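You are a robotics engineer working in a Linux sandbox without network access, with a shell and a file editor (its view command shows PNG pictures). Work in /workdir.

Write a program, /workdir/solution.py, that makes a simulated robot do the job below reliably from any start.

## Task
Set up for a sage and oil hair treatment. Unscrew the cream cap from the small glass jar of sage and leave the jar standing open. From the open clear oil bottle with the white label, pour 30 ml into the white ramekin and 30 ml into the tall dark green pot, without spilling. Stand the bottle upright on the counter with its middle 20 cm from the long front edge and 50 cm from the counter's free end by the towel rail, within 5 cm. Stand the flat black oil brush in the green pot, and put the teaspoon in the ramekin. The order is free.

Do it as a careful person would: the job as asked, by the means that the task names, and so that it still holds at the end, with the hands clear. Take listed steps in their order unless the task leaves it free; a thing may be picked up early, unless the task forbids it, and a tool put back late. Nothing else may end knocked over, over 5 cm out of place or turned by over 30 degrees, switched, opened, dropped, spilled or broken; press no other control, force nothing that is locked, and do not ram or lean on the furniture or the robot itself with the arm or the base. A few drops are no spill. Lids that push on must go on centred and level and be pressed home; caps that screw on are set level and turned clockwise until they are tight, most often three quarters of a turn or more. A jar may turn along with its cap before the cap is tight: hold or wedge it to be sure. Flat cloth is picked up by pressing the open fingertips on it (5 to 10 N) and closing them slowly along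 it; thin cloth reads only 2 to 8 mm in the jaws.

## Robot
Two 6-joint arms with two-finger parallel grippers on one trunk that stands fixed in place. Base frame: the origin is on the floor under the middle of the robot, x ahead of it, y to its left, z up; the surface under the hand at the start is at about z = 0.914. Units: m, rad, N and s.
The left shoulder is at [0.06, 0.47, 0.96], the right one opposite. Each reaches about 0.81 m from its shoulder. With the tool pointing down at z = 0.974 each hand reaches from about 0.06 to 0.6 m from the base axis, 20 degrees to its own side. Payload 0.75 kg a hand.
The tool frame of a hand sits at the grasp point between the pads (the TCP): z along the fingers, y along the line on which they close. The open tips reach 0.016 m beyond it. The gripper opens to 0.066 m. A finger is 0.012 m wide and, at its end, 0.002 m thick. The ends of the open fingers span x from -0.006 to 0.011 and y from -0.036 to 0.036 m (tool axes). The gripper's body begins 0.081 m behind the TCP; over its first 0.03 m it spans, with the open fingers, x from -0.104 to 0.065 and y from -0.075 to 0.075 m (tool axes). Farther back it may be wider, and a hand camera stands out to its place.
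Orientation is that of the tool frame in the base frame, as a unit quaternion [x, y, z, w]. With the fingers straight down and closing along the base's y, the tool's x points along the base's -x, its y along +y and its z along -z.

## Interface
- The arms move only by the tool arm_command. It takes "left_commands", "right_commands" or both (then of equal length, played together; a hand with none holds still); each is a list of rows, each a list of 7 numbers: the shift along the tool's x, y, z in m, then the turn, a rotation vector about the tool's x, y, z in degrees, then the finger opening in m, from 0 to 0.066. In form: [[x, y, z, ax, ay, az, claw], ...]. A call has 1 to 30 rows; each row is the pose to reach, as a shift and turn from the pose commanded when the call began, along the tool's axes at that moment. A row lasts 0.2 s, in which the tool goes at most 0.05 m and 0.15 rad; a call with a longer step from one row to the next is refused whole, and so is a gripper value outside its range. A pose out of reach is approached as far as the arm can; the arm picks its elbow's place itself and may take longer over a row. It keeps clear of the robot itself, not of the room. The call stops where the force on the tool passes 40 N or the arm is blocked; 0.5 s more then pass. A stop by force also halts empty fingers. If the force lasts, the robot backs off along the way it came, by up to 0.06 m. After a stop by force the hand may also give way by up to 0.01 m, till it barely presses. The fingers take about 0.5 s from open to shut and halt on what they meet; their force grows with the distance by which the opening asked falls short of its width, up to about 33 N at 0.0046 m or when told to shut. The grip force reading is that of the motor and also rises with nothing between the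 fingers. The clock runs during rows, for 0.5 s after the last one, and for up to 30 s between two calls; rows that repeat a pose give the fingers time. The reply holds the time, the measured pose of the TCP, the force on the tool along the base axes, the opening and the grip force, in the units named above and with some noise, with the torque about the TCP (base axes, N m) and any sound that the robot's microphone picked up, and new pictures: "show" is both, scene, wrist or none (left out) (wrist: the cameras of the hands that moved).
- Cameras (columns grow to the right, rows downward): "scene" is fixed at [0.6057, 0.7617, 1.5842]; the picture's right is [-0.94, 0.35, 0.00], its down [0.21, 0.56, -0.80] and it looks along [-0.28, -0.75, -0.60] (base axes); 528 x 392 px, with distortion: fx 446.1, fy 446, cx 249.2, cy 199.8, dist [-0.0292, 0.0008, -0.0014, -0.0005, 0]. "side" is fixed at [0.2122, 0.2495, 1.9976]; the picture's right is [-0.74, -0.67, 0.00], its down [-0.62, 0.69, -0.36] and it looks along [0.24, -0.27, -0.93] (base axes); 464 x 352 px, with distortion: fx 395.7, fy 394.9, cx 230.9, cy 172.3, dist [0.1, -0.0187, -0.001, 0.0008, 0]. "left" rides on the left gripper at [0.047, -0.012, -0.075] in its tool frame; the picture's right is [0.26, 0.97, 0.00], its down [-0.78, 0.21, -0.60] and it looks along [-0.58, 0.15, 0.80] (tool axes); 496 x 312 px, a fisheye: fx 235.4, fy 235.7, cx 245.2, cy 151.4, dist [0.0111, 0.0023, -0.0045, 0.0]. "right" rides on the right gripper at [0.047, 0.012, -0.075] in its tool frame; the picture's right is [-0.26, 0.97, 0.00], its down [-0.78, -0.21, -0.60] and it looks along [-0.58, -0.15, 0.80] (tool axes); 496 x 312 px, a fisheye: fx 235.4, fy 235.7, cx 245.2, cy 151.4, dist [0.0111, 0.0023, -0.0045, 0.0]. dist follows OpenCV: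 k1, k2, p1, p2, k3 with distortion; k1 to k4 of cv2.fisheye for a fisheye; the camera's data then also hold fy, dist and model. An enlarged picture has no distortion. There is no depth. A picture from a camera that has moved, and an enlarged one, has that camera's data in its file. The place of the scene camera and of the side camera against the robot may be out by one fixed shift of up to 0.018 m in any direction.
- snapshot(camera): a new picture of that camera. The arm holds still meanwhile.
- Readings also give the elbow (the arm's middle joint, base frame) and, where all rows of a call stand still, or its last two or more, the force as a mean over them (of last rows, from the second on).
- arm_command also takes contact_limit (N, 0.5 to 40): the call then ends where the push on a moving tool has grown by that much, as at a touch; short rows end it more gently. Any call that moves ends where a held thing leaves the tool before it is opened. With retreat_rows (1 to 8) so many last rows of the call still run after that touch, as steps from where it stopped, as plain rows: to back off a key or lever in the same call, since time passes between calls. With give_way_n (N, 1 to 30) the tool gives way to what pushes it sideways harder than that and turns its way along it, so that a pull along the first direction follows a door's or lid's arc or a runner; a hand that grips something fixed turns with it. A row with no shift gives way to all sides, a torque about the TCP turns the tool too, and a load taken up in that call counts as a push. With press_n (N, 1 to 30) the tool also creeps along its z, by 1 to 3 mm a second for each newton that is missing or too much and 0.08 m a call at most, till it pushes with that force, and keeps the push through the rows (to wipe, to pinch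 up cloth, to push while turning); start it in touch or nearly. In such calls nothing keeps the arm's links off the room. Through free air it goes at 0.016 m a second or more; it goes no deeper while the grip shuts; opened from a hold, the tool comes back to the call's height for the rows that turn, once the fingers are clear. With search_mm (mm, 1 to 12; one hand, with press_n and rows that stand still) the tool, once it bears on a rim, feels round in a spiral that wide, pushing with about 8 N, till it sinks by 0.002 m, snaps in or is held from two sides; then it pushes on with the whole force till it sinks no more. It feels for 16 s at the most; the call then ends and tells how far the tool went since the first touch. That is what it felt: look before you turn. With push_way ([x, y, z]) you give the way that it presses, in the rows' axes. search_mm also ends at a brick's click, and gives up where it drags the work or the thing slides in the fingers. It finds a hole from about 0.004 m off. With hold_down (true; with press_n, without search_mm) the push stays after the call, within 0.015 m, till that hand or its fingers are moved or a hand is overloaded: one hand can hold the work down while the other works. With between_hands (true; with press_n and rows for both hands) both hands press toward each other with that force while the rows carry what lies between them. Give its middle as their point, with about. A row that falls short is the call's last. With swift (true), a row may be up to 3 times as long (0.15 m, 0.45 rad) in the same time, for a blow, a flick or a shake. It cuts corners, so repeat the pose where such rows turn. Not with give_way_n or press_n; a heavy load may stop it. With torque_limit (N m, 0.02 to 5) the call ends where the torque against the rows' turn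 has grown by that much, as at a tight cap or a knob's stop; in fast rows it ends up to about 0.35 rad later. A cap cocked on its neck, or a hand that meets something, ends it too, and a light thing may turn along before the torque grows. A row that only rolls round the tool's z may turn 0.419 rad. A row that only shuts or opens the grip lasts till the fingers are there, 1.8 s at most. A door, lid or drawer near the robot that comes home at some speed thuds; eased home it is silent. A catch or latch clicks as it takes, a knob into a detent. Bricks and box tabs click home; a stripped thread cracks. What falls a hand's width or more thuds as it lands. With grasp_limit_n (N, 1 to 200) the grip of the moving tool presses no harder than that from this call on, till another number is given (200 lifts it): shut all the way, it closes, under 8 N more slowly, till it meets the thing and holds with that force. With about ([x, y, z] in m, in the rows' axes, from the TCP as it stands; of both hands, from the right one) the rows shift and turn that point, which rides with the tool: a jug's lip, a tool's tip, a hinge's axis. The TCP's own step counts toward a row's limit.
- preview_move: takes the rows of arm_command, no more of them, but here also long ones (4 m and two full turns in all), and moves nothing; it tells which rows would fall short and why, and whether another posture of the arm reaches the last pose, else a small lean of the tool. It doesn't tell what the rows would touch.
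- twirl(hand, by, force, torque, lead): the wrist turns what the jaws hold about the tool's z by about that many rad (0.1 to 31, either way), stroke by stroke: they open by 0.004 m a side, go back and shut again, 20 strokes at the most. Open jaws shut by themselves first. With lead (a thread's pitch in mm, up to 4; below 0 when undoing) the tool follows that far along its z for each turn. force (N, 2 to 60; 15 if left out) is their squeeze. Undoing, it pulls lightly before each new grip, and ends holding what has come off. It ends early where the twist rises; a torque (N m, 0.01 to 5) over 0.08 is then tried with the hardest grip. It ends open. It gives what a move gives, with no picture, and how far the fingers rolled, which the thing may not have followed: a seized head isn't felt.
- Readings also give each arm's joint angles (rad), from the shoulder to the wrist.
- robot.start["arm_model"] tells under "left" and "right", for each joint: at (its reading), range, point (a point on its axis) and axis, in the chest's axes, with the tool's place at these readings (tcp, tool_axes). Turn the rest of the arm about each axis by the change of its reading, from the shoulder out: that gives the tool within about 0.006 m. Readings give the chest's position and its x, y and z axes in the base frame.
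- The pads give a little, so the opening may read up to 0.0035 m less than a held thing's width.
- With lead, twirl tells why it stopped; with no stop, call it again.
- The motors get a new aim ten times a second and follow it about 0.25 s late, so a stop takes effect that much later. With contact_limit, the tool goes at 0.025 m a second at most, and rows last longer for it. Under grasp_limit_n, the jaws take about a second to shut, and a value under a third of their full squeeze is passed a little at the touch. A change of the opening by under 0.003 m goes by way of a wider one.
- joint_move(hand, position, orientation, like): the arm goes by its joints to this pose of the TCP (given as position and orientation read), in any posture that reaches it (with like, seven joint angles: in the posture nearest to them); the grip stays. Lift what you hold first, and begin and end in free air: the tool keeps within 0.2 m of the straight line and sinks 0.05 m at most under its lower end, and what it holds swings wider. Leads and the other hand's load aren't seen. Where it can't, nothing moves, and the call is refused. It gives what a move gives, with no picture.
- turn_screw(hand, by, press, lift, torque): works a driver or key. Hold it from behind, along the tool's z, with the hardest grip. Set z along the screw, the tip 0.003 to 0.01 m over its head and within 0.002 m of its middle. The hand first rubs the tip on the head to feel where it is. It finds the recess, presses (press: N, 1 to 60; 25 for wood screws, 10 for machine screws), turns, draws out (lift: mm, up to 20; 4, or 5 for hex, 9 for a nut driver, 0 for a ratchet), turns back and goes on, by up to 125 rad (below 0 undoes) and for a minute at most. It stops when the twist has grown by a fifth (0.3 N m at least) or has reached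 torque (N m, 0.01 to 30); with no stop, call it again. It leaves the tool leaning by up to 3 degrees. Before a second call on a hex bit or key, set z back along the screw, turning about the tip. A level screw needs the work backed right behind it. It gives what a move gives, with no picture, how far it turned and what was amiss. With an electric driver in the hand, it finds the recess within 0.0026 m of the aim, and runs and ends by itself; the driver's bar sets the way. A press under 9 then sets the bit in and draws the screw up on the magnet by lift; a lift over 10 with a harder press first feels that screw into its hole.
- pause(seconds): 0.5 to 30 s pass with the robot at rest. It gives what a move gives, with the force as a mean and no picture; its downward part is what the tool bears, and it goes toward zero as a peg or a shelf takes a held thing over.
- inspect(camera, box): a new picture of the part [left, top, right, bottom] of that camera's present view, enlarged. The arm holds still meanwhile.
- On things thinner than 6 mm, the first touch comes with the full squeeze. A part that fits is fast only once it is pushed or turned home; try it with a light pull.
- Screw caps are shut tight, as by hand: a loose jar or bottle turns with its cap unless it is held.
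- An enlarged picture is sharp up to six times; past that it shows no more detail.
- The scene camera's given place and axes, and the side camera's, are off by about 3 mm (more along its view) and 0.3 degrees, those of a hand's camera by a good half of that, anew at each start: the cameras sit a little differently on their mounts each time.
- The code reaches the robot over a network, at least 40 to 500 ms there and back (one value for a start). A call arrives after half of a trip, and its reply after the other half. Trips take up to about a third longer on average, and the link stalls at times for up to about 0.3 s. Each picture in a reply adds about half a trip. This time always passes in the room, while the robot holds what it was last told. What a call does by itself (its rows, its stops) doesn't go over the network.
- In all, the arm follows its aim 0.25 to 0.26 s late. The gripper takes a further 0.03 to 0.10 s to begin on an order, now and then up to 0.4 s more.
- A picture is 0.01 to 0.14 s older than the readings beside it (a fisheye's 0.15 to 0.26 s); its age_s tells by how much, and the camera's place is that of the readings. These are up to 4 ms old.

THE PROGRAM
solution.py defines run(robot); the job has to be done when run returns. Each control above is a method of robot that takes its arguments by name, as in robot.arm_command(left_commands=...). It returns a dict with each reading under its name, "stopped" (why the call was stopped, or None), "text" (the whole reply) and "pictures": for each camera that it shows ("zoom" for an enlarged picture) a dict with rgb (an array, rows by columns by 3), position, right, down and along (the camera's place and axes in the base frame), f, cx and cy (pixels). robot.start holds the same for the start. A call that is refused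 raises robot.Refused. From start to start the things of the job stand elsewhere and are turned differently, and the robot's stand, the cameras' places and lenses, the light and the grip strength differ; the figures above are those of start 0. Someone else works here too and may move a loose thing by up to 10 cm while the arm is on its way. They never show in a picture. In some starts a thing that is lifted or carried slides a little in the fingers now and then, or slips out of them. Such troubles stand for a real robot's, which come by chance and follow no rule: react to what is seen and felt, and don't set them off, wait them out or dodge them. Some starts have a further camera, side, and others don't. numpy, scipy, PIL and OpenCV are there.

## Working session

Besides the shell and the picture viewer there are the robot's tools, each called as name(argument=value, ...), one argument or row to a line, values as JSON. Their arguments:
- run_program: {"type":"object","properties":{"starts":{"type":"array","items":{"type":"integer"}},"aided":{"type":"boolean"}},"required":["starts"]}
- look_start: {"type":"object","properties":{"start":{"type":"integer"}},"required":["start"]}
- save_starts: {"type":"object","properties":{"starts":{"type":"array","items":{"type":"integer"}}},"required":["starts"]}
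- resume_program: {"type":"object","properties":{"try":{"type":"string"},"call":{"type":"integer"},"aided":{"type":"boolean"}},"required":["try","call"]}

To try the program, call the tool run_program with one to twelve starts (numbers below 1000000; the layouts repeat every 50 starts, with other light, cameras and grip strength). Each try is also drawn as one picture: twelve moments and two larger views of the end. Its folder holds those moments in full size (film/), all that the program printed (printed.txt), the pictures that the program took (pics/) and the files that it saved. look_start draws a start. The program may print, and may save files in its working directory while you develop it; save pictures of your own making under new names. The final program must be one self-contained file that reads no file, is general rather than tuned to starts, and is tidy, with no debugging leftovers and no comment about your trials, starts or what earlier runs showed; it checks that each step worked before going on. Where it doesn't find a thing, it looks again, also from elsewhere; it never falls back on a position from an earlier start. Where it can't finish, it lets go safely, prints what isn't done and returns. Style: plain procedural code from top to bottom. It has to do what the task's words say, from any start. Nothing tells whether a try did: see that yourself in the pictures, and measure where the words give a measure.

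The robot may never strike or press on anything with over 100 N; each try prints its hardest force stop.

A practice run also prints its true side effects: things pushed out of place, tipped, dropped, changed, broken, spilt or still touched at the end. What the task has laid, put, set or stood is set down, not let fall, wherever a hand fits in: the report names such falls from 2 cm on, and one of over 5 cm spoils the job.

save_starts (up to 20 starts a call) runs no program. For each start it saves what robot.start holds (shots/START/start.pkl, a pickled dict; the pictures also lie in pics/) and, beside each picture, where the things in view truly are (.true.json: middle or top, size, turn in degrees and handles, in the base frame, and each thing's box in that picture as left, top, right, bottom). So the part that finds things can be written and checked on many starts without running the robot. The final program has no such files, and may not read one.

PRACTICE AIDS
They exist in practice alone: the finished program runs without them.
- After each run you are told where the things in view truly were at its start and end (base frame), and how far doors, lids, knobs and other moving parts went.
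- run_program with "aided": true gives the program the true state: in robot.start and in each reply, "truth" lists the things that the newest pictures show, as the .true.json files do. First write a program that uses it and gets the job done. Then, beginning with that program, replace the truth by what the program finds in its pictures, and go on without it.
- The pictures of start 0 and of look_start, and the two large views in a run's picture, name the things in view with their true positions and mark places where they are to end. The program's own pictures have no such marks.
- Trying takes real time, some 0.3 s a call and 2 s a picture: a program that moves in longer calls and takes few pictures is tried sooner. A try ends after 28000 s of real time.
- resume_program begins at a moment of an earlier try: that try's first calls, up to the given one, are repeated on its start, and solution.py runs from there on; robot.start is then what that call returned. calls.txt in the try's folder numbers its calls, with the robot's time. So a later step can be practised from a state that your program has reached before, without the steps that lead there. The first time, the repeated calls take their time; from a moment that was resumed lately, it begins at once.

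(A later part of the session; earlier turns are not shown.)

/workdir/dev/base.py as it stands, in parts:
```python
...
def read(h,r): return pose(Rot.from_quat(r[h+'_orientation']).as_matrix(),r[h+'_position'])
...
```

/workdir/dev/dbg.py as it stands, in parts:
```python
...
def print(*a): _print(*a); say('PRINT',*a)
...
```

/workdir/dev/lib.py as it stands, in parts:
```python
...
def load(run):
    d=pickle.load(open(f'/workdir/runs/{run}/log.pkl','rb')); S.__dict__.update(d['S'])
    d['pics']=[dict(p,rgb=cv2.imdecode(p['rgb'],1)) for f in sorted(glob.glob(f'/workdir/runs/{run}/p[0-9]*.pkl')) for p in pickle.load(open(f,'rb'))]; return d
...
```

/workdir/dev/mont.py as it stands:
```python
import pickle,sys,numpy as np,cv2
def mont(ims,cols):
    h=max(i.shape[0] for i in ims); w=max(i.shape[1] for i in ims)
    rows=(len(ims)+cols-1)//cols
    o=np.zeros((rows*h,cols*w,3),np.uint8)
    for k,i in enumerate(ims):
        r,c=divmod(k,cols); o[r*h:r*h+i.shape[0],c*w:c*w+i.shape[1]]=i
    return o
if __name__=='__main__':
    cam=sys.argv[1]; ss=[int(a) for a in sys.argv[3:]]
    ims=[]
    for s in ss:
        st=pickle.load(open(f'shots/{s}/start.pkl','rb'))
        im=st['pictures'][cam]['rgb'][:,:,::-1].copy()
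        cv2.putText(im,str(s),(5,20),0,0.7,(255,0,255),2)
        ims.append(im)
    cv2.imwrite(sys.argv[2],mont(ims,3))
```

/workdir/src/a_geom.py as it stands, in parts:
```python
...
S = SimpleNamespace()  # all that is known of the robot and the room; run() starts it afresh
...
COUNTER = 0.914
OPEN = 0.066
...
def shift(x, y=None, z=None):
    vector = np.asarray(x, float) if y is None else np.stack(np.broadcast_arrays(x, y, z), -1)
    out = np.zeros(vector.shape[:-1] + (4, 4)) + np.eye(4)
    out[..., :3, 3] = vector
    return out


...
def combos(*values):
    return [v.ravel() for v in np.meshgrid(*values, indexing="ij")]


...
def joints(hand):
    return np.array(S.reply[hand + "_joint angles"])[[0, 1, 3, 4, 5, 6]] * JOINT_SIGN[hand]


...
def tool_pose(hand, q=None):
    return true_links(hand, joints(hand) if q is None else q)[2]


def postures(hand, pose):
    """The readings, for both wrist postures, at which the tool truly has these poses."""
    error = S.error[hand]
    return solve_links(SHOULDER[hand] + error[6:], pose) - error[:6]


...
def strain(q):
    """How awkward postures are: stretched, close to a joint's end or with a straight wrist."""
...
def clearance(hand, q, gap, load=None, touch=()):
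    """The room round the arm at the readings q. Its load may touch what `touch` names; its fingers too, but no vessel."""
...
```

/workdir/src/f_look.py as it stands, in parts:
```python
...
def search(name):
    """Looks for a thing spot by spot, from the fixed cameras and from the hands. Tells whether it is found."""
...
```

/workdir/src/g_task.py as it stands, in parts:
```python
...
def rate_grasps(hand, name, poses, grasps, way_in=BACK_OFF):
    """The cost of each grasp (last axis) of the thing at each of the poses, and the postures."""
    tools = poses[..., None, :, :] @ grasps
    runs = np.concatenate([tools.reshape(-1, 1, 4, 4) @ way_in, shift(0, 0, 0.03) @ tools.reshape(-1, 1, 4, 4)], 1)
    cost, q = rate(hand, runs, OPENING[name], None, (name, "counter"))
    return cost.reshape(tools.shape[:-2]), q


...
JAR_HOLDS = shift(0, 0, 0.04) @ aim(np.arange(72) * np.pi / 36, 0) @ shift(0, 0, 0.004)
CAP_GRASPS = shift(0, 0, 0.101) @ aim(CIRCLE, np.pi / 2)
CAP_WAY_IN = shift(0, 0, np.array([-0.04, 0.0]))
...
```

```bash
cd /workdir; cat dev/lib.py dev/dbg.py; cat dev/pl.sh; grep -n "workplace\|jar" runs/032_start411/trace.txt | head -80
```

```text
# offline access to the library and to logged runs
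import sys,pickle,json,os,glob,numpy as np,cv2
sys.path.insert(0,'/workdir/dev')
from mont import mont
for f in sorted(glob.glob('/workdir/src/[a-y]_*.py')): exec(compile(open(f).read(),f,'exec'))
def load(run):
    d=pickle.load(open(f'/workdir/runs/{run}/log.pkl','rb')); S.__dict__.update(d['S'])
    d['pics']=[dict(p,rgb=cv2.imdecode(p['rgb'],1)) for f in sorted(glob.glob(f'/workdir/runs/{run}/p[0-9]*.pkl')) for p in pickle.load(open(f,'rb'))]; return d
def show(ims,cols,name='a',scale=1):
    m=mont([np.ascontiguousarray(np.clip(i,0,255).astype(np.uint8)[...,::-1]) if i.ndim==3 else cv2.cvtColor(np.clip(i,0,255).astype(np.uint8),cv2.COLOR_GRAY2BGR) for i in ims],cols)
    if scale!=1: m=cv2.resize(m,None,fx=scale,fy=scale,interpolation=cv2.INTER_AREA)
    cv2.imwrite(f'/workdir/v/{name}.png',m)
def draw(im,pic,pts,col=(255,0,255),k=1):
    for u in project(pic,np.asarray(pts)).reshape(-1,2):
        if np.isfinite(u).all() and abs(u).max()<5000: cv2.circle(im,tuple(int(v) for v in np.round(((u+.5)*k-.5)*16)),8,col,-1,cv2.LINE_AA,4)
np.set_printoptions(precision=4,suppress=True,linewidth=170)
TN={'jar':'sage jar','bottle':'coconut oil bottle','ramekin':'oil dish','pot':'brush pot','brush':'oil brush','spoon':'teaspoon','cap':'spice jar lid'}
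SHOTS=sorted(int(n) for n in os.listdir('/workdir/shots'))
def shot(n):
    st=pickle.load(open(f'/workdir/shots/{n}/start.pkl','rb')); T={}; B={}
    for c in ('side','scene'):
        th=json.load(open(f'/workdir/shots/{n}/pics/000_{c}.true.json'))['things']; T.update({t['name']:t for t in th}); B[c]={t['name']:t['box'] for t in th if 'box' in t}
    P={c:dict(p,camera=c,pose=camera_pose(p)) for c,p in st['pictures'].items()}
    return st,T,B,P
def ring(r,z,n=24):
    a=np.arange(n)*2*np.pi/n; return np.c_[r*np.cos(a),r*np.sin(a),np.full(n,z)]
def fix_shift(T,B,P):
    'moves the fixed cameras so that the true boxes fit'
    for c in B:
        def res(x):
            out=[]
            for k in ('jar','bottle','ramekin','pot','cap'):
                if TN[k] in B[c]:
                    t=T[TN[k]]; sx,sy,sz=np.array(t['size'])/2
                    pts=apply(shift(t['centre'])@spin(2,rad(t['yaw'])),np.array(combos([-sx,sx],[-sy,sy],[-sz,sz])).T)
                    u=project(dict(P[c],pose=shift(x)@P[c]['pose']),pts); b=np.array(B[c][TN[k]])
                    out+=list((u.min(0)+u.max(0))/2-(b[:2]+b[2:])/2)
            return np.r_[out,x/.01]
        x=least_squares(res,np.zeros(3),x_scale=.01,loss='soft_l1').x; P[c]['pose']=shift(x)@P[c]['pose']
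def layouts():
    f='/workdir/dev/layouts.pkl'
    if not os.path.exists(f):
        L=[]
        for n in range(50):
            st,T,B,P=shot(n); e=T['counter front']['top']
            L.append(dict(edge=e[0]-.135,end=e[1]+.78,place={k:np.r_[T[TN[k]]['centre'][:2],rad(T[TN[k]]['yaw'])] for k in TN if k!='cap'}))
        pickle.dump(L,open(f,'wb'))
    return pickle.load(open(f,'rb'))
def restore(d,i):
    'state of the program at picture i, and the prepared picture'
    p=dict(d['pics'][i]); S.__dict__.update(p['S']); return prepare(p)
def lean_of(d,i,hand):
    'S.held after picture i (from the next picture)'
    return d['pics'][i+1]['S']['held'][hand][1]


# ======== debugging layer (not part of the final program)
import pickle, time as _time, sys as _sys, copy as _copy, os as _os
LOG=[]; TXT=[]; PICS=[]; TRUTH={}; CKPT={}
TN={'jar':'sage jar','open jar':'sage jar','bottle':'coconut oil bottle','ramekin':'oil dish','pot':'brush pot','brush':'oil brush','spoon':'teaspoon','cap':'spice jar lid'}
def say(*a):
    TXT.append(f"[{len(LOG)} p{len(PICS)-1} t{S.reply['clock']:.0f}] "+' '.join(np.array2string(x,precision=4,suppress_small=True,max_line_width=200) if isinstance(x,np.ndarray) else (f'{x:.3g}' if isinstance(x,(float,np.floating)) else str(x)) for x in a))
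_print=print
def print(*a): _print(*a); say('PRINT',*a)
_call=call
def call(control,**arguments):
    t0=_time.time(); r=_call(control,**arguments)
    LOG.append(dict(control=control,args=arguments,r={k:v for k,v in r.items() if k!='pictures'},wall=_time.time()-t0))
    if control not in('snapshot','inspect'):
        ex=[l for l in r['text'].split('\n') if l.strip() and not l.startswith(('left_','right_','chest','clock','stops so far')) and 'allow' not in l]
        if ex: say('REPLY',control,' | '.join(ex)[:400])
    if r.get('truth'): TRUTH.update({t['name']:t for t in r['truth']})
    return r
def state(): return _copy.deepcopy({k:v for k,v in vars(S).items() if k not in('robot','map','fixed','sightings','reply','troubles')})
def bare(p): return {k:v for k,v in p.items() if k not in('colours','plain','even','free','wood')}
def keep(p):
    if p is not None:
        p['n']=len(LOG); p['i']=len(PICS); p['S']=dict(state(),reply={k:v for k,v in S.reply.items() if k not in('pictures','truth','text','arm_model')}); p['truth']=dict(TRUTH)
        f=_sys._getframe(2); p['why']=[]
        while f and f.f_code.co_name!='run': p['why'].append(f.f_code.co_name); f=f.f_back
        PICS.append(p)
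        if len(PICS)>24:
            PICS[-24]=bare(PICS[-24])
    return p
_hp=hand_picture; _reg=register; _fp=fixed_picture
def hand_picture(hand): return keep(_hp(hand))
def fixed_picture(camera,points=None): return keep(_fp(camera,points))
def register(picture,search=False):
    a=picture['pose']; m=_reg(picture,search); j=untwist(inv(a)@picture['pose'])
    say('  reg',picture.get('camera'),round(m[0],2),int(m[1]),(j[:3]*1000).round(1),np.degrees(j[3:]).round(1)); return m
def off(name,pose):
    t=TRUTH.get(TN[name])
    if not t: return ''
    c=apply(pose,[[0,0,{'brush':.004,'spoon':.007,'jar':.047}.get(name,HEIGHT.get(name,0)/2)]])[0]
    return f"true{((c-t['centre'])*1000).round().astype(int).tolist()} yaw{np.degrees(wrap(np.arctan2(pose[1,0],pose[0,0])-rad(t['yaw']))):.0f} tilt{np.degrees(np.arccos(np.clip(pose[2,2],-1,1))):.0f}/{t.get('tilt')}"
def wrapped(name,after):
    f=globals()[name]
    def g(*a,**k):
        before=state(); r=f(*a,**k); after(before,r,*a,**k); return r
    globals()[name]=g
def delta(a,b): j=untwist(inv(a)@b); return f"d{(j[:3]*1000).round(1).tolist()} r{np.degrees(j[3:]).round(1).tolist()}"
_fit=fit
def fit(name,views,*a,**k):
    r=_fit(name,views,*a,**k)
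    if _sys._getframe(3).f_code.co_name not in('look_over','g') or _sys._getframe(1).f_code.co_name!='refit': say('   fit',name,[p.get('i') for p,_ in views][:3],r[1],r[2],delta(np.eye(4),r[0]))
    return r
wrapped('look_at',lambda b,r,name,hand: say('look_at',name,hand,delta(b['place'][name],S.place[name]),off(name,S.place[name])))
wrapped('look_in_hand',lambda b,r,hand: say('in_hand',hand,S.held[hand][0],delta(b['held'][hand][1],S.held[hand][1]),'gap',S.reply[hand+'_finger_gap'],off(S.held[hand][0],tool_pose(hand)@S.held[hand][1])))
wrapped('look_over',lambda b,r: [say('look_over MOVED',n,delta(b['place'][n],S.place[n]),off(n,S.place[n])) for n in S.place if n in b['place'] and not np.allclose(b['place'][n],S.place[n])])
wrapped('look_again',lambda b,r: say('LOOK AGAIN MOVED',[n+' '+delta(b['place'][n],S.place[n])+off(n,S.place[n]) for n in S.place if n not in S.stowed]))
wrapped('search',lambda b,r,n: say('SEARCH',n,r and off(n,S.place[n])))
wrapped('survey',lambda b,r: say('survey',list(S.fixed),S.edge,S.end,(np.array([S.edge+.135,S.end-.78])-TRUTH['counter front']['top'][:2]).round(3) if TRUTH else '',[n+' '+off(n,p) for n,p in S.place.items()],[np.degrees(S.error[h][:6]).round(1) for h in HANDS]))
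wrapped('oil_level',lambda b,r,p,pose,low,high: say('LEVEL',r,low,high,'window',np.degrees(window_angle(inv(p['pose']@inv(p['mount']))@pose))))
wrapped('tip',lambda b,r,hand,amount,side: say('TIP',hand,amount,f'{np.degrees(tilt_for(amount)):.2f} {np.degrees(r[0] or 0):.2f}',r[1] or 'SHIFTED' ,'miss',mouth_miss(hand,S.filling,side)*1e3,np.degrees(joints(hand)).round(1)))
wrapped('pour_some',lambda b,r,hand,name,amount,side,u: say('POURED',name,f"want {amount:.1f} got {b['oil']-S.oil:.1f} sum {S.poured[name]:.1f} left {S.oil:.1f} e {np.degrees(S.tilt_error):.2f}"))
wrapped('fingers',lambda b,r,hand,claw: say('fingers',hand,claw,r,'z',tool_pose(hand)[2,3]-COUNTER,'F',np.array(S.reply[hand+'_contact_force'])))
wrapped('glide',lambda b,r,hand,pose,**k: say(' glide',hand,r,((tool_pose(hand)[:3,3]-pose[:3,3])*1000).round(1)) if k.get('rounds') in (0,1,4) else None)
wrapped('reach',lambda b,r,hand,*a: say('reach',hand,np.degrees(r[1][[0,-1]]).round().astype(int).tolist()))
wrapped('check_place',lambda b,r,name,*a: say('check_place',name,delta(b['place'][name],S.place[name]),off(name,S.place[name])))
wrapped('roll_to',lambda b,r,hand,a,*k: say(' roll',hand,np.degrees([a,joints(hand)[5]]).round(1),[(tool_pose(h)[:3,3]*1e3).round().astype(int).tolist() for h in HANDS],S.reply[hand+'_finger_gap']) if _sys._getframe(2).f_code.co_name=='unscrew' else None)
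wrapped('fit_label',lambda b,r,p,pose,e: say('   fit label',r[1],r[2]*1e3,delta(pose,r[0])))
wrapped('see_bristles',lambda b,r,hand,p: say('BRISTLES',r,delta(b['held'][hand][1],S.held[hand][1]),off('brush',tool_pose(hand)@S.held[hand][1]),'end',((apply(tool_pose(hand)@S.held[hand][1],[(.1,0,.005)])[0]-S.place['pot'][:3,3])*1e3).round()))
wrapped('leaning_in',lambda b,r,name,v,p: say('LEAN',name,r[1],len(p)))
_attempt=attempt
def attempt(text,step,*a,**kw):
    import traceback
    if not text.startswith('find'): say('=====',text); CKPT[len(LOG)]=dict(state(),sightings=_copy.deepcopy(S.sightings),text=text)
    if any(k in text for k in SKIP): return False
    def logged(*a):
        try: step(*a)
        except GiveUp: raise
        except Exception: TXT.append(traceback.format_exc()); raise
    try: return _attempt(text,logged,*a,**kw)
    except Exception:
        TXT.append(traceback.format_exc()); _print(traceback.format_exc()[-500:])
        try: recover()
        except Exception: TXT.append(traceback.format_exc())
    finally: open('trace.txt','w').write('\n'.join(TXT)+'\n')
_run=run
def run(robot):
    import traceback
    TRUTH.update({t['name']:t for t in robot.start.get('truth',[])})
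    if NO_SIDE(robot): robot.start['pictures'].pop('side',None)
    t0=_time.time()
    try: _run(robot)
    except Exception:
        TXT.append(traceback.format_exc()); _print(traceback.format_exc()[-600:])
    TXT.append(f'real {_time.time()-t0:.0f} cpu {_time.process_time():.0f} poured {S.poured}')
    def packed(p): p=bare(p); p['rgb']=cv2.imencode('.png',p['rgb'])[1]; return p
    for k in range(0,len(PICS),25): pickle.dump([packed(p) for p in PICS[k:k+25]],open(f'p{k//25:02d}.pkl','wb'))
    pickle.dump(dict(start=robot.start,log=LOG,ckpt=CKPT,S=dict(state(),sightings=S.sightings,fixed={c:bare(p) for c,p in S.fixed.items()}),map={c:v[:2] for c,v in getattr(S,'map',{}).items()}),open('log.pkl','wb'))
    open('trace.txt','w').write('\n'.join(TXT)+'\n')
SKIP=()
def NO_SIDE(robot): return int(abs(robot.start['pictures']['scene']['position'][0])*1e4)%3==0
export OMP_NUM_THREADS=1 OPENBLAS_NUM_THREADS=1; cd /workdir
o=${1:-0}
(timeout 2400 python3 dev/plan.py $o $((o+24)) > v/o1.txt 2>&1) & timeout 2400 python3 dev/plan.py $((o+25)) $((o+49)) > v/o2.txt 2>&1; wait; cat v/o1.txt v/o2.txt > v/plan.txt
python3 - <<'E'
import re,collections,numpy as np
D=collections.defaultdict(list); T=[]
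for l in open('/workdir/v/plan.txt'):
    m=re.match(r'(\d+) (\d+)s (\d+)c',l)
    if not m: print(l[:200].rstrip()); continue
    T.append([int(m[2]),int(m[3])])
    for k,c in re.findall(r' ([RL]\w+):(-?[\d.]+)',l): D[k].append((float(c),int(m[1])))
    if 'While' in l or 'Trace' in l: print(m[1],re.sub(r'While trying to |Not done[^.]*\.|Poured.*pot\.','',l[l.find('While') if 'While' in l else 0:])[:200].rstrip())
print(np.percentile(T,[0,50,100],axis=0).T)
for k in sorted(D): v=sorted(D[k]); print(k.ljust(11),len(v),v[len(v)//2][0],v[-4:])
E
17:[36 p19 t74]    fit jar [6, 7, 11] 0.875 1 d[1.7, -1.9, 0.0] r[0.0, 0.0, 0.0]
24:[36 p19 t74] survey ['scene', 'side'] 0.389 0.334 [-0.011  0.004] ['pot true[-6, 7, 0] yaw-14 tilt0/0', 'ramekin true[-7, 6, 0] yaw-87 tilt0/0', 'jar true[-3, 5, 0] yaw-10 tilt0/0', 'bottle true[-6, 6, 0] yaw62 tilt0/0', 'brush true[-7, 7, 0] yaw0 tilt0/0', 'spoon true[-5, 6, 0] yaw1 tilt0/0'] [array([ 1.1,  0.1, -0. , -0.9, -1. ,  0.6]), array([ 0.8, -0.3,  0.2, -0. ,  4.1,  2.6])]
245:[283 p93 t427] ===== unscrew the jar's cap
247:[288 p96 t432] look_at jar right d[0.2, -0.8, 0.0] r[0.0, 0.0, 0.0] true[-3, 4, 0] yaw-10 tilt0/0
250:[297 p97 t440] look_at jar right d[1.8, 0.2, 0.0] r[0.0, 0.0, 0.0] true[-1, 4, 0] yaw-10 tilt0/0
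254:[305 p98 t451] in_hand right jar d[-0.0, 0.0, 0.0] r[0.0, 0.0, -0.0] gap 0.0433 true[-2, 6, 0] yaw-10 tilt0/0
256:[311 p101 t456] in_hand right jar d[-0.0, 0.0, 0.0] r[0.0, 0.0, -0.0] gap 0.0433 true[-4, 6, 0] yaw-10 tilt0/0
258:[316 p104 t460] in_hand right jar d[-0.0, 0.0, 0.0] r[0.0, 0.0, -0.0] gap 0.0433 true[-4, 6, 0] yaw-9 tilt1/1
261:[339 p109 t488] look_at jar left d[0.6, -0.9, 0.0] r[0.0, 0.0, 0.0] true[-1, 7, 0] yaw-11 tilt0/0
263:[348 p110 t497] look_at jar left d[0.7, -1.1, 0.0] r[0.0, 0.0, 0.0] true[0, 6, 0] yaw-11 tilt0/0
266:[355 p112 t504] PRINT While trying to unscrew the jar's cap: the right hand has no room or reach.
269:[366 p115 t525] look_at jar right d[-2.6, -2.1, 0.0] r[0.0, 0.0, 0.0] true[-2, 5, 0] yaw-11 tilt0/0
272:[370 p116 t529] look_at jar right d[-1.1, 0.0, 0.0] r[0.0, 0.0, 0.0] true[-3, 5, 0] yaw-11 tilt0/0
276:[376 p117 t538] in_hand right jar d[-0.0, -0.0, 0.0] r[0.0, 0.0, -0.0] gap 0.0429 true[-4, 6, 0] yaw-11 tilt0/1
278:[380 p120 t541] in_hand right jar d[-0.0, -0.0, 0.0] r[0.0, 0.0, -0.0] gap 0.0429 true[-3, 6, 0] yaw-11 tilt0/0
281:[400 p125 t566] look_at jar left d[2.2, -1.5, 0.0] r[0.0, 0.0, 0.0] true[2, 7, 0] yaw-11 tilt0/0
283:[405 p126 t570] look_at jar left d[-3.6, 1.3, 0.0] r[0.0, 0.0, 0.0] true[-1, 7, 0] yaw-11 tilt0/0
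286:[411 p128 t576] PRINT While trying to unscrew the jar's cap: the right hand has no room or reach.
294:[430 p134 t619]    fit jar [129, 130, 131] 0.867 1 d[-4.5, -3.6, 0.0] r[0.0, 0.0, 0.0]
297:[430 p134 t619] LOOK AGAIN MOVED ['pot d[-1.0, -0.6, 0.0] r[0.0, 0.0, 0.0]true[-6, 7, 0] yaw-14 tilt0/0', 'ramekin d[-0.6, -0.5, 0.0] r[0.0, 0.0, 0.0]true[-8, 6, 0] yaw-87 tilt0/0', 'brush d[-0.8, 0.4, 0.0] r[0.0, 0.0, 0.1]true[-7, 8, 0] yaw0 tilt0/0', 'bottle d[-0.1, -0.5, 0.0] r[0.0, 0.0, 0.0]true[-5, 7, 0] yaw5 tilt0/0', 'jar d[-4.5, -3.6, 0.0] r[0.0, 0.0, 0.0]true[-4, 5, 0] yaw-11 tilt0/0']
298:[436 p137 t629] look_at jar left d[5.7, 2.2, 0.0] r[0.0, 0.0, 0.0] true[1, 8, 0] yaw-11 tilt0/0
300:[445 p138 t637] look_at jar left d[0.0, 0.0, 0.0] r[0.0, 0.0, 0.0] true[1, 8, 0] yaw-11 tilt0/0
303:[452 p140 t644] PRINT While trying to unscrew the jar's cap: the right hand has no room or reach.
306:[460 p143 t660] look_at jar right d[-2.0, -0.2, 0.0] r[0.0, 0.0, 0.0] true[-2, 6, 0] yaw-11 tilt0/0
309:[465 p144 t665] look_at jar right d[-2.0, -1.5, 0.0] r[0.0, 0.0, 0.0] true[-3, 4, 0] yaw-11 tilt0/0
313:[473 p145 t674] in_hand right jar d[-0.0, 0.0, 0.0] r[0.0, -0.0, -0.0] gap 0.0429 true[-3, 6, 1] yaw-11 tilt0/1
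315:[477 p148 t678] in_hand right jar d[-0.0, 0.0, 0.0] r[0.0, -0.0, -0.0] gap 0.0429 true[-3, 6, 1] yaw-11 tilt0/1
318:[504 p153 t709] look_at jar left d[0.2, 1.7, 0.0] r[0.0, 0.0, -0.0] true[1, 9, 0] yaw-11 tilt0/0
320:[513 p154 t717] look_at jar left d[-1.7, -1.2, 0.0] r[0.0, 0.0, -0.0] true[-1, 8, 0] yaw-11 tilt0/0
323:[520 p156 t724] PRINT While trying to unscrew the jar's cap: the right hand has no room or reach.
331:[539 p162 t767]    fit jar [157, 158, 159] 0.851 1 d[-6.3, -5.9, 0.0] r[0.0, 0.0, 0.0]
334:[539 p162 t767] LOOK AGAIN MOVED ['pot d[0.5, -0.6, 0.0] r[0.0, 0.0, 0.0]true[-6, 6, 0] yaw-14 tilt0/0', 'ramekin d[0.9, -0.5, 0.0] r[0.0, 0.0, 0.0]true[-7, 6, 0] yaw-87 tilt0/0', 'brush d[0.4, 0.3, 0.0] r[0.0, 0.0, 0.1]true[-7, 8, 0] yaw0 tilt0/0', 'bottle d[0.9, -0.0, 0.0] r[0.0, 0.0, 0.0]true[-5, 6, 0] yaw5 tilt0/0', 'jar d[-6.3, -5.9, 0.0] r[0.0, 0.0, -0.0]true[-4, 5, 0] yaw-11 tilt0/0']
335:[544 p165 t776] look_at jar left d[6.8, 0.4, 0.0] r[0.0, 0.0, -0.0] true[2, 7, 0] yaw-11 tilt0/0
337:[550 p166 t782] look_at jar left d[0.0, -0.0, 0.0] r[0.0, 0.0, -0.0] true[2, 7, 0] yaw-11 tilt0/0
341:[559 p169 t794] look_at jar right d[-6.6, -0.4, 0.0] r[0.0, 0.0, -0.0] true[-5, 4, 0] yaw-11 tilt0/0
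344:[569 p170 t802] look_at jar right d[-0.1, -0.2, 0.0] r[0.0, 0.0, -0.0] true[-5, 4, 0] yaw-11 tilt0/0
355:[594 p174 t857]    fit open jar [173, 174] 0.609 1 d[-2.0, -1.2, 0.0] r[0.0, 0.0, 0.0]
356:[594 p174 t857]    fit open jar [173, 174] 0.181 0.946 d[-14.5, 0.1, 0.0] r[0.0, 0.0, 0.0]
357:[594 p174 t857]    fit open jar [173, 174] 0.201 0.778 d[-14.1, -3.4, 0.0] r[0.0, 0.0, 0.0]
365:[619 p179 t888] ===== put the jar back
366:[621 p181 t888]    fit open jar [180, 181] 0.589 1 d[0.1, 1.0, 0.0] r[0.0, 0.0, 0.0]
367:[621 p181 t888]    fit open jar [180, 181] 0.592 1 d[-2.1, 0.5, 0.0] r[0.0, 0.0, 0.0]
368:[621 p181 t888] check_place open jar d[0.1, 1.0, 0.0] r[0.0, 0.0, -0.0] true[-4, 4, 0] yaw-11 tilt0/0
370:[625 p184 t894] look_at open jar right d[-1.2, -0.1, 0.0] r[0.0, 0.0, -0.0] true[-5, 4, 0] yaw-11 tilt0/0
373:[631 p187 t899]    fit open jar [186, 187, 185] 0.605 1 d[1.1, -0.7, 0.0] r[0.0, 0.0, 0.0]
374:[631 p187 t899]    fit open jar [186, 187, 185] 0.612 1 d[-2.3, -0.9, 0.0] r[0.0, 0.0, 0.0]
375:[631 p187 t899]    fit open jar [186, 187, 185] 0.151 0.767 d[-6.8, -9.6, 0.0] r[0.0, 0.0, 0.0]
376:[631 p187 t899]    fit open jar [186, 187, 185] 0.0909 0.817 d[-6.0, -6.4, 0.0] r[0.0, 0.0, 0.0]
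377:[631 p187 t899] check_place open jar d[1.1, -0.7, 0.0] r[0.0, 0.0, -0.0] true[-4, 4, 0] yaw-11 tilt0/0
378:[631 p187 t899] look_at open jar right d[1.1, -0.7, 0.0] r[0.0, 0.0, -0.0] true[-4, 4, 0] yaw-11 tilt0/0
382:[637 p188 t908] in_hand right open jar d[-0.0, -0.0, 0.0] r[-0.0, -0.0, 0.0] gap 0.0398 true[-5, 5, -3] yaw-10 tilt0/1
384:[642 p191 t912] in_hand right open jar d[-0.0, -0.0, 0.0] r[-0.0, -0.0, 0.0] gap 0.0398 true[-4, 5, -3] yaw-11 tilt0/1
387:[661 p195 t932]    fit open jar [194, 195] 0.603 1 d[-0.9, 0.4, 0.0] r[0.0, 0.0, 0.0]
388:[661 p195 t932]    fit open jar [194, 195] 0.604 1 d[1.2, -0.7, 0.0] r[0.0, 0.0, 0.0]
389:[661 p195 t932] check_place open jar d[-0.9, 0.4, 0.0] r[0.0, 0.0, 0.0] true[-4, 6, 0] yaw-10 tilt0/0
436:[740 p220 t1015] ===== unscrew the jar's cap
439:[742 p222 t1015] ===== put the jar back
440:[744 p224 t1015]    fit open jar [223, 224] 0.603 1 d[0.1, 0.0, 0.0] r[0.0, 0.0, 0.0]
441:[744 p224 t1015]    fit open jar [223, 224] 0.603 1 d[1.4, -0.8, 0.0] r[0.0, 0.0, 0.0]
442:[744 p224 t1015] check_place open jar d[0.1, 0.0, 0.0] r[0.0, 0.0, 0.0] true[-4, 6, 0] yaw-10 tilt0/0
```

```bash
cd /workdir; cat > /tmp/w.py <<'E'
exec(open('/workdir/dev/lib.py').read())
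d=load('032_start411')
for i in (101,104,112,128,140,156,168,169):
    p=d['pics'][i]; S.__dict__.update(p['S'])
    print('---',i,p['camera'],p['why'], 'edge',round(S.edge,3), {k:v[:2,3].round(3).tolist() for k,v in S.place.items()})
    if 'jar' in S.place:
        P=S.place['jar']
        tools=P@CAP_GRASPS
        runs=np.concatenate([tools.reshape(-1,1,4,4)@CAP_WAY_IN, shift(0,0,.03)@tools.reshape(-1,1,4,4)],1)
        q=postures('right',runs)
        st=strain(q).max(-1)
        print('strain',st.min(1), 'elbow',np.degrees(np.nanmin(q[...,2],axis=(1,2))), 'left at',tool_pose('left')[:3,3], np.degrees(joints('left')).round())
        ok=np.isfinite(st)
        if ok.any():
            room=clearance('right',q[ok],OPEN,None,('jar','counter')).min(-1)
            print('room',np.sort(room)[::-1][:8])
        print('rate', rate_grasps('right','jar',P,CAP_GRASPS,CAP_WAY_IN)[0].min(), rate_grasps('left','jar',P,JAR_HOLDS)[0].min())
    else:
        x, y = combos(S.edge + np.array([0.036, 0.046]), np.arange(-0.26, 0.12, 0.02))
        spots = np.stack([x, y, np.full(len(x), COUNTER)], -1)
        L=rate_grasps("left", "jar", shift(spots), JAR_HOLDS)[0].min(-1); R=rate_grasps("right", "jar", shift(spots), CAP_GRASPS, CAP_WAY_IN)[0].min(-1)
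        print(np.c_[x,y,L,R].round(2))
E
python3 /tmp/w.py
```

```text
--- 101 right ['look_in_hand', 'g', 'look', 'reach', 'g', 'hover', 'put_down', 'take_cap_off', 'open_jar', 'logged', 'attempt', 'attempt'] edge 0.389 {'pot': [0.608, -0.018], 'ramekin': [0.487, 0.085], 'brush': [0.61, 0.23], 'bottle': [0.602, -0.166], 'spoon': [0.501, 0.055]}
[[ 0.43 -0.26   inf  0.1 ]
 [ 0.43 -0.24   inf  0.1 ]
 [ 0.43 -0.22   inf  0.1 ]
 [ 0.43 -0.2    inf  0.11]
 [ 0.43 -0.18   inf  0.11]
 [ 0.43 -0.16   inf  0.12]
 [ 0.43 -0.14  3.69  0.18]
 [ 0.43 -0.12  1.71  0.54]
 [ 0.43 -0.1   2.26  1.77]
 [ 0.43 -0.08  2.05   inf]
 [ 0.43 -0.06  1.57   inf]
 [ 0.43 -0.04  1.56   inf]
 [ 0.43 -0.02  1.56   inf]
 [ 0.43 -0.    1.56   inf]
 [ 0.43  0.02  1.78   inf]
 [ 0.43  0.04  1.97   inf]
 [ 0.43  0.06  2.23   inf]
 [ 0.43  0.08  3.08   inf]
 [ 0.43  0.1   2.74   inf]
 [ 0.44 -0.26   inf  0.1 ]
 [ 0.44 -0.24   inf  0.11]
 [ 0.44 -0.22   inf  0.11]
 [ 0.44 -0.2    inf  0.11]
 [ 0.44 -0.18   inf  0.12]
 [ 0.44 -0.16   inf  0.14]
 [ 0.44 -0.14   inf  0.32]
 [ 0.44 -0.12  4.16  0.99]
 [ 0.44 -0.1   3.31   inf]
 [ 0.44 -0.08  4.13   inf]
 [ 0.44 -0.06  2.58   inf]
 [ 0.44 -0.04  1.63   inf]
 [ 0.44 -0.02  1.61   inf]
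 [ 0.44 -0.    1.68   inf]
 [ 0.44  0.02  4.12   inf]
 [ 0.44  0.04  5.32   inf]
 [ 0.44  0.06  4.43   inf]
 [ 0.44  0.08   inf   inf]
 [ 0.44  0.1   5.63   inf]]
--- 104 right ['look_in_hand', 'g', 'look', 'reach', 'g', 'hover', 'put_down', 'take_cap_off', 'open_jar', 'logged', 'attempt', 'attempt'] edge 0.389 {'pot': [0.608, -0.018], 'ramekin': [0.487, 0.085], 'brush': [0.61, 0.23], 'bottle': [0.602, -0.166], 'spoon': [0.501, 0.055]}
[[ 0.43 -0.26   inf  0.09]
 [ 0.43 -0.24   inf  0.1 ]
 [ 0.43 -0.22   inf  0.1 ]
 [ 0.43 -0.2    inf  0.11]
 [ 0.43 -0.18   inf  0.11]
 [ 0.43 -0.16   inf  0.12]
 [ 0.43 -0.14   inf  0.17]
 [ 0.43 -0.12  3.72  0.54]
 [ 0.43 -0.1   1.62  1.85]
 [ 0.43 -0.08  1.92   inf]
 [ 0.43 -0.06  1.89   inf]
 [ 0.43 -0.04  1.56   inf]
 [ 0.43 -0.02  1.56   inf]
 [ 0.43 -0.    1.56   inf]
 [ 0.43  0.02  1.78   inf]
 [ 0.43  0.04  1.97   inf]
 [ 0.43  0.06  2.23   inf]
 [ 0.43  0.08  3.08   inf]
 [ 0.43  0.1   2.74   inf]
 [ 0.44 -0.26   inf  0.1 ]
 [ 0.44 -0.24   inf  0.1 ]
 [ 0.44 -0.22   inf  0.11]
 [ 0.44 -0.2    inf  0.11]
 [ 0.44 -0.18   inf  0.12]
 [ 0.44 -0.16   inf  0.13]
 [ 0.44 -0.14   inf  0.32]
 [ 0.44 -0.12   inf  1.02]
 [ 0.44 -0.1   4.18   inf]
 [ 0.44 -0.08  2.66   inf]
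 [ 0.44 -0.06  3.66   inf]
 [ 0.44 -0.04  2.44   inf]
 [ 0.44 -0.02  1.61   inf]
 [ 0.44 -0.    1.68   inf]
 [ 0.44  0.02  4.12   inf]
 [ 0.44  0.04  5.32   inf]
 [ 0.44  0.06  4.43   inf]
 [ 0.44  0.08   inf   inf]
 [ 0.44  0.1   5.63   inf]]
--- 112 side ['look_over', 'g', 'reach', 'g', 'grasp', 'take_cap_off', 'open_jar', 'logged', 'attempt', 'attempt'] edge 0.389 {'pot': [0.608, -0.018], 'ramekin': [0.487, 0.085], 'brush': [0.61, 0.23], 'bottle': [0.602, -0.166], 'spoon': [0.501, 0.055], 'jar': [0.429, -0.101]}
strain [inf inf] elbow [23.8403 23.8403] left at [ 0.4322 -0.1031  0.9544] [-70.  50.  71. -62. -56.  47.]
rate inf 2.446227636382188
--- 128 side ['look_over', 'g', 'reach', 'g', 'grasp', 'take_cap_off', 'open_jar', 'logged', 'attempt', 'attempt'] edge 0.389 {'pot': [0.608, -0.018], 'ramekin': [0.487, 0.085], 'brush': [0.61, 0.23], 'bottle': [0.602, -0.166], 'spoon': [0.501, 0.055], 'jar': [0.428, -0.099]}
strain [inf inf] elbow [22.7653 22.7653] left at [ 0.43   -0.1016  0.9535] [-70.  50.  72. -61. -57.  46.]
rate inf 1.3847191591722332
--- 140 side ['look_over', 'g', 'reach', 'g', 'grasp', 'take_cap_off', 'open_jar', 'logged', 'attempt', 'attempt'] edge 0.389 {'pot': [0.607, -0.019], 'ramekin': [0.486, 0.084], 'brush': [0.61, 0.231], 'bottle': [0.601, -0.166], 'spoon': [0.501, 0.055], 'jar': [0.429, -0.1]}
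strain [inf inf] elbow [23.3176 23.3176] left at [ 0.4349 -0.1002  0.9508] [-71.  53.  67. -68. -60.  52.]
rate inf 1.339635855721229
--- 156 side ['look_over', 'g', 'reach', 'g', 'grasp', 'take_cap_off', 'open_jar', 'logged', 'attempt', 'attempt'] edge 0.389 {'pot': [0.607, -0.019], 'ramekin': [0.486, 0.084], 'brush': [0.61, 0.231], 'bottle': [0.601, -0.166], 'spoon': [0.501, 0.055], 'jar': [0.426, -0.099]}
strain [inf inf] elbow [24.3304 24.3304] left at [ 0.4281 -0.1024  0.9552] [-70.  50.  72. -61. -57.  46.]
rate inf 1.2855838659733914
--- 168 side ['look_over', 'g', 'reach', 'g', 'grasp', 'take_cap_off', 'open_jar', 'logged', 'attempt', 'attempt'] edge 0.389 {'pot': [0.607, -0.02], 'ramekin': [0.487, 0.084], 'brush': [0.61, 0.231], 'bottle': [0.601, -0.167], 'spoon': [0.501, 0.055], 'jar': [0.428, -0.104]}
strain [1.4659    inf] elbow [27.6037 27.6037] left at [ 0.4321 -0.1051  0.9537] [-70.  50.  70. -62. -56.  47.]
room [0.0272 0.0255 0.0234 0.0225 0.022  0.0219 0.0218 0.0205]
rate 1.6605620793443947 1.353356759733526
--- 169 right ['look_at', 'g', '<lambda>', 'reach', 'g', 'grasp', 'take_cap_off', 'open_jar', 'logged', 'attempt', 'attempt'] edge 0.389 {'pot': [0.607, -0.02], 'ramekin': [0.487, 0.084], 'brush': [0.61, 0.231], 'bottle': [0.601, -0.167], 'spoon': [0.501, 0.055], 'jar': [0.428, -0.104]}
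strain [1.4189    inf] elbow [27.9641 27.9641] left at [ 0.4322 -0.1052  0.9541] [-70.  50.  70. -62. -56.  47.]
room [0.0269 0.0253 0.0232 0.0221 0.0218 0.0217 0.0215 0.0202]
rate 1.4219207927583741 1.353406759733526
```

```bash
cd /workdir; cat src/e_oil.py | head -70; grep -h "TIP" runs/02[5-9]*/trace.txt runs/03[12]*/trace.txt | awk '{print $9}' | sort -n | awk '{a[NR]=$1} END{print NR; for(i=1;i<=20;i++) printf "%s ", a[int(NR*i/20)]; print ""}'; grep -h -A3 "TIP" runs/032_start411/trace.txt | grep "TIP\|POURED\|in_hand"
```

```text
# ---------------------------------------------------------------- the bottle seen from close by

WINDOW_MIDDLE, WINDOW_HALF = rad(90), rad(65)
BOTTLE_RADIUS, OIL_RADIUS = 0.0242, 0.0228
LOGO_HEIGHT, LOGO_INSIDE, LOGO_OUTSIDE = 0.0679, 0.0068, 0.0093
BOTTLE_FLOOR, LIP_RADIUS = 0.005, 0.009
BOTTLE_INSIDE = np.array([(0.098, OIL_RADIUS), (0.106, 0.0213), (0.114, 0.0173), (0.122, 0.0093), (BOTTLE_TOP, LIP_RADIUS)])
ML_PER_METRE = 1e6 * np.pi * OIL_RADIUS ** 2


def on_wall(angles, heights, radius=BOTTLE_RADIUS):
    return np.stack(np.broadcast_arrays(radius * np.cos(angles), radius * np.sin(angles), heights), -1)


def label_edges(name, eye):
    """The edges of the label, its brown band and its ring (SOLID) and the bottle's fainter sides (PALE), from the eye."""
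    def covered(angle):
        return abs(wrap(angle - WINDOW_MIDDLE)) > WINDOW_HALF + 0.05

    facing, half = np.arctan2(eye[1], eye[0]), np.arccos(BOTTLE_RADIUS / norm(eye[:2]))
    heights = np.linspace(LABEL_FOOT, LABEL_TOP, 31)
    lines = [(on_wall(angle, heights), spin(2, angle)[:3, 1], SOLID)
             for angle in WINDOW_MIDDLE + np.array([-1, 1]) * WINDOW_HALF if abs(wrap(angle - facing)) < half - 0.1]
    for angle in (facing - half, facing + half):
        lines += [(on_wall(angle, part), spin(2, angle)[:3, 0], SOLID if clear and covered(angle) else PALE)
                  for part, clear in ((heights[:5], True), (heights[4:-7], False), (heights[-8:], True))]
    for angle in facing + np.arange(0.1 - half, half - 0.15, 0.05):
        if covered(angle + 0.025):
            lines += [(on_wall(angle + np.array([0, 0.05]), z), UP, SOLID) for z in (LABEL_FOOT, BAND_FOOT, LABEL_TOP)]
    around = np.arange(16)[:, None] * np.pi / 8 + [-0.1, 0.1]
    for radius in (LOGO_INSIDE, LOGO_OUTSIDE):
        angles = WINDOW_MIDDLE + np.pi + radius * np.cos(around) / BOTTLE_RADIUS
        arcs = on_wall(angles, LOGO_HEIGHT + radius * np.sin(around))
        lines += [(arc, np.ones(3), SOLID) for arc in arcs[np.abs(wrap(angles[:, 0] - facing)) < half - 0.3]]
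    return edge_points(lines, eye)


def toward_camera(picture, pose):
    """The eye in the bottle's frame, and a frame in the bottle's middle whose x points to it."""
    eye = apply(inv(pose), [picture["pose"][:3, 3]])[0]
    return eye, shift(0, 0, 0.05) @ spin(2, np.arctan2(eye[1], eye[0]))


def find_shoulder(picture, pose):
    """The pose near this one at which the bottle's shoulder and neck show, darker than what is behind, and how clearly."""
    eye, frame = toward_camera(picture, pose)
    z = np.arange(0.087, BOTTLE_TOP, 0.002)
    radius = np.interp(z, *BOTTLE_INSIDE.T) + 0.001
    slope = np.gradient(radius, z)
    half = np.arccos(np.clip((radius - slope * (z - eye[2])) / norm(eye[:2]), -1, 1))
    sides = [on_wall(np.arctan2(eye[1], eye[0]) + side * half, z, radius) for side in (-1, 1)]
    points, normals, _ = edge_points([(side, side[1:] * [1, 1, 0], PALE) for side in sides], eye)
    moves = np.stack(combos(np.arange(-6, 7) * 0.004, np.arange(-24, 25) * 0.0015, np.arange(-2, 3) * 0.002), -1)
    poses = pose @ frame @ shift(moves) @ inv(frame)
    blue = np.log(picture["even"][..., 2] + 0.05)
    inner, outer = [sample(picture, blue, apply(poses, points + way * 0.0018 * normals))[0] for way in (-1, 1)]
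    score = np.clip((outer - inner) / 0.12, -0.2, 1).mean(1) - 2 * np.abs(moves) @ [1, 0.3, 5]
    return poses[score.argmax()], score.max()


def fit_bottle(picture, pose, spread):
    """The bottle's pose in a picture from its side, and how well its edges fit.

    The spread is for shifts toward the camera, across and up, then for turns about these three ways.
    """
    bare = dict(picture, plain=2 * picture["even"], colours=np.ones_like(picture["colours"]),
                free=np.ones_like(picture["free"]))
    for scale in (1, 0.4):
254
SHIFTED 0.5 0.5 0.7 0.9 1.1 1.2 1.3 1.4 1.5 1.6 1.7 1.8 2 2.2 2.5 2.9 3.3 4.5 7.9 
[104 p43 t174] TIP right 18.6 84.56 84.40 2.5 miss 2.71 [ 41.3  40.8  60.2 -88.   43.1  96.2]
[121 p47 t198] TIP right 6.95 85.18 85.05 2.7 miss 0.868 [ 41.2  41.3  61.3 -87.3  43.6  96. ]
[125 p48 t203] in_hand right bottle d[-0.0, -0.0, 0.0] r[-0.0, 0.0, -0.0] gap 0.0431 true[-3, 6, 5] yaw5 tilt1/0
[137 p51 t220] TIP right 2.75 85.24 85.24 2 miss 1.28 [ 41.2  41.   61.2 -87.5  43.1  95.1]
[141 p52 t225] in_hand right bottle d[-0.0, -0.0, -0.0] r[-0.0, -0.0, -0.0] gap 0.0431 true[-3, 6, 5] yaw5 tilt1/0
[163 p61 t254] TIP right 18.6 88.71 88.63 2.2 miss 1.73 [ 60.1  46.9  56.5 -84.5  68.1 100.1]
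[167 p62 t259] in_hand right bottle d[-0.0, -0.0, -0.0] r[-0.0, 0.0, 0.0] gap 0.0432 true[-4, 4, 5] yaw4 tilt1/2
[176 p65 t273] TIP right 8.82 89.49 89.75 1.2 miss 1.28 [ 60.1  47.7  57.5 -84.8  68.3 100. ]
[190 p69 t298] TIP right 4.92 89.89 89.48 5.6 miss 8.29 [ 60.1  47.7  57.2 -84.1  68.  100.1]
[203 p73 t323] TIP right 2.24 89.93 89.58 7.6 miss 9.05 [ 60.1  47.5  57.7 -85.1  68.4 100.6]
```

```bash
cd /workdir; python3 - <<'E'
import re,glob,numpy as np
R=[]
for f in sorted(glob.glob('runs/0[23]*/trace.txt')):
    t=None
    for l in open(f):
        m=re.search(r'TIP (\w+) ([\d.]+) ([\d.]+) ([\d.]+) (\S+) miss ([\d.]+)',l)
        if m: t=m
        m=re.search(r'POURED (\w+) want ([\d.]+) got (-?[\d.]+) sum ([\d.]+)',l)
        if m and t and t[5]!='SHIFTED': R.append((f.split('/')[1],float(t[5]),float(m[2]),float(m[3]),float(m[4]),float(t[3])-float(t[4]))); t=None
A=np.array([r[1:] for r in R]); print(len(A))
for lo,hi in ((0,1.5),(1.5,2.5),(2.5,3.5),(3.5,5),(5,9)):
    a=A[(A[:,0]>=lo)&(A[:,0]<hi)]
    if len(a): print(lo,hi,len(a),'got-want pct',np.percentile(a[:,2]-a[:,1],[0,5,50,95,100]).round(1),'want',np.median(a[:,1]))
for r in R:
    if r[1]>4.5 or r[4]>32.5: print(r)
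E
```

```text
291
0 1.5 127 got-want pct [-6.3 -2.5 -0.1  2.6  5.9] want 6.5
1.5 2.5 103 got-want pct [-10.4  -3.4  -0.4   1.8   4.8] want 9.8
2.5 3.5 37 got-want pct [-4.  -2.4  0.5  3.4 10.7] want 7.0
3.5 5 14 got-want pct [-2.  -1.9  0.6  2.6  2.6] want 3.1
5 9 10 got-want pct [-1.9 -1.7  0.2  4.   4.9] want 2.4000000000000004
('024_start383', 7.8, 3.8, 6.7, 31.4, 0.4399999999999977)
('025_start422', 6.7, 2.9, 5.3, 31.5, 0.3499999999999943)
('025_start422', 0.7, 5.0, 10.9, 33.6, -0.4000000000000057)
('028_start534', 7.9, 1.7, 3.9, 32.1, 0.4099999999999966)
('028_start535', 5.7, 1.8, 0.7, 28.8, 0.2599999999999909)
('028_start536', 7.9, 2.6, 3.4, 30.1, 0.45000000000000284)
('028_start536', 4.6, 3.5, 4.6, 29.8, 0.28000000000000114)
('029_start540', 7.9, 1.5, -0.0, 28.4, 0.4099999999999966)
('029_start541', 5.9, 2.2, 0.3, 27.6, 0.2799999999999869)
('029_start542', 4.7, 1.8, 0.3, 28.3, 0.21000000000000796)
('031_start616', 4.8, 1.9, 4.5, 32.3, 0.21999999999999886)
('032_start398', 4.8, 7.6, 9.2, 27.5, 0.4099999999999966)
('032_start411', 5.6, 4.9, 4.5, 27.3, 0.4099999999999966)
('032_start411', 7.6, 2.2, 7.1, 34.4, 0.3500000000000085)
('032_start531', 1.9, 4.4, 9.2, 32.8, -0.01999999999999602)
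('032_start616', 6.1, 3.1, 2.6, 28.4, 0.36000000000001364)
```

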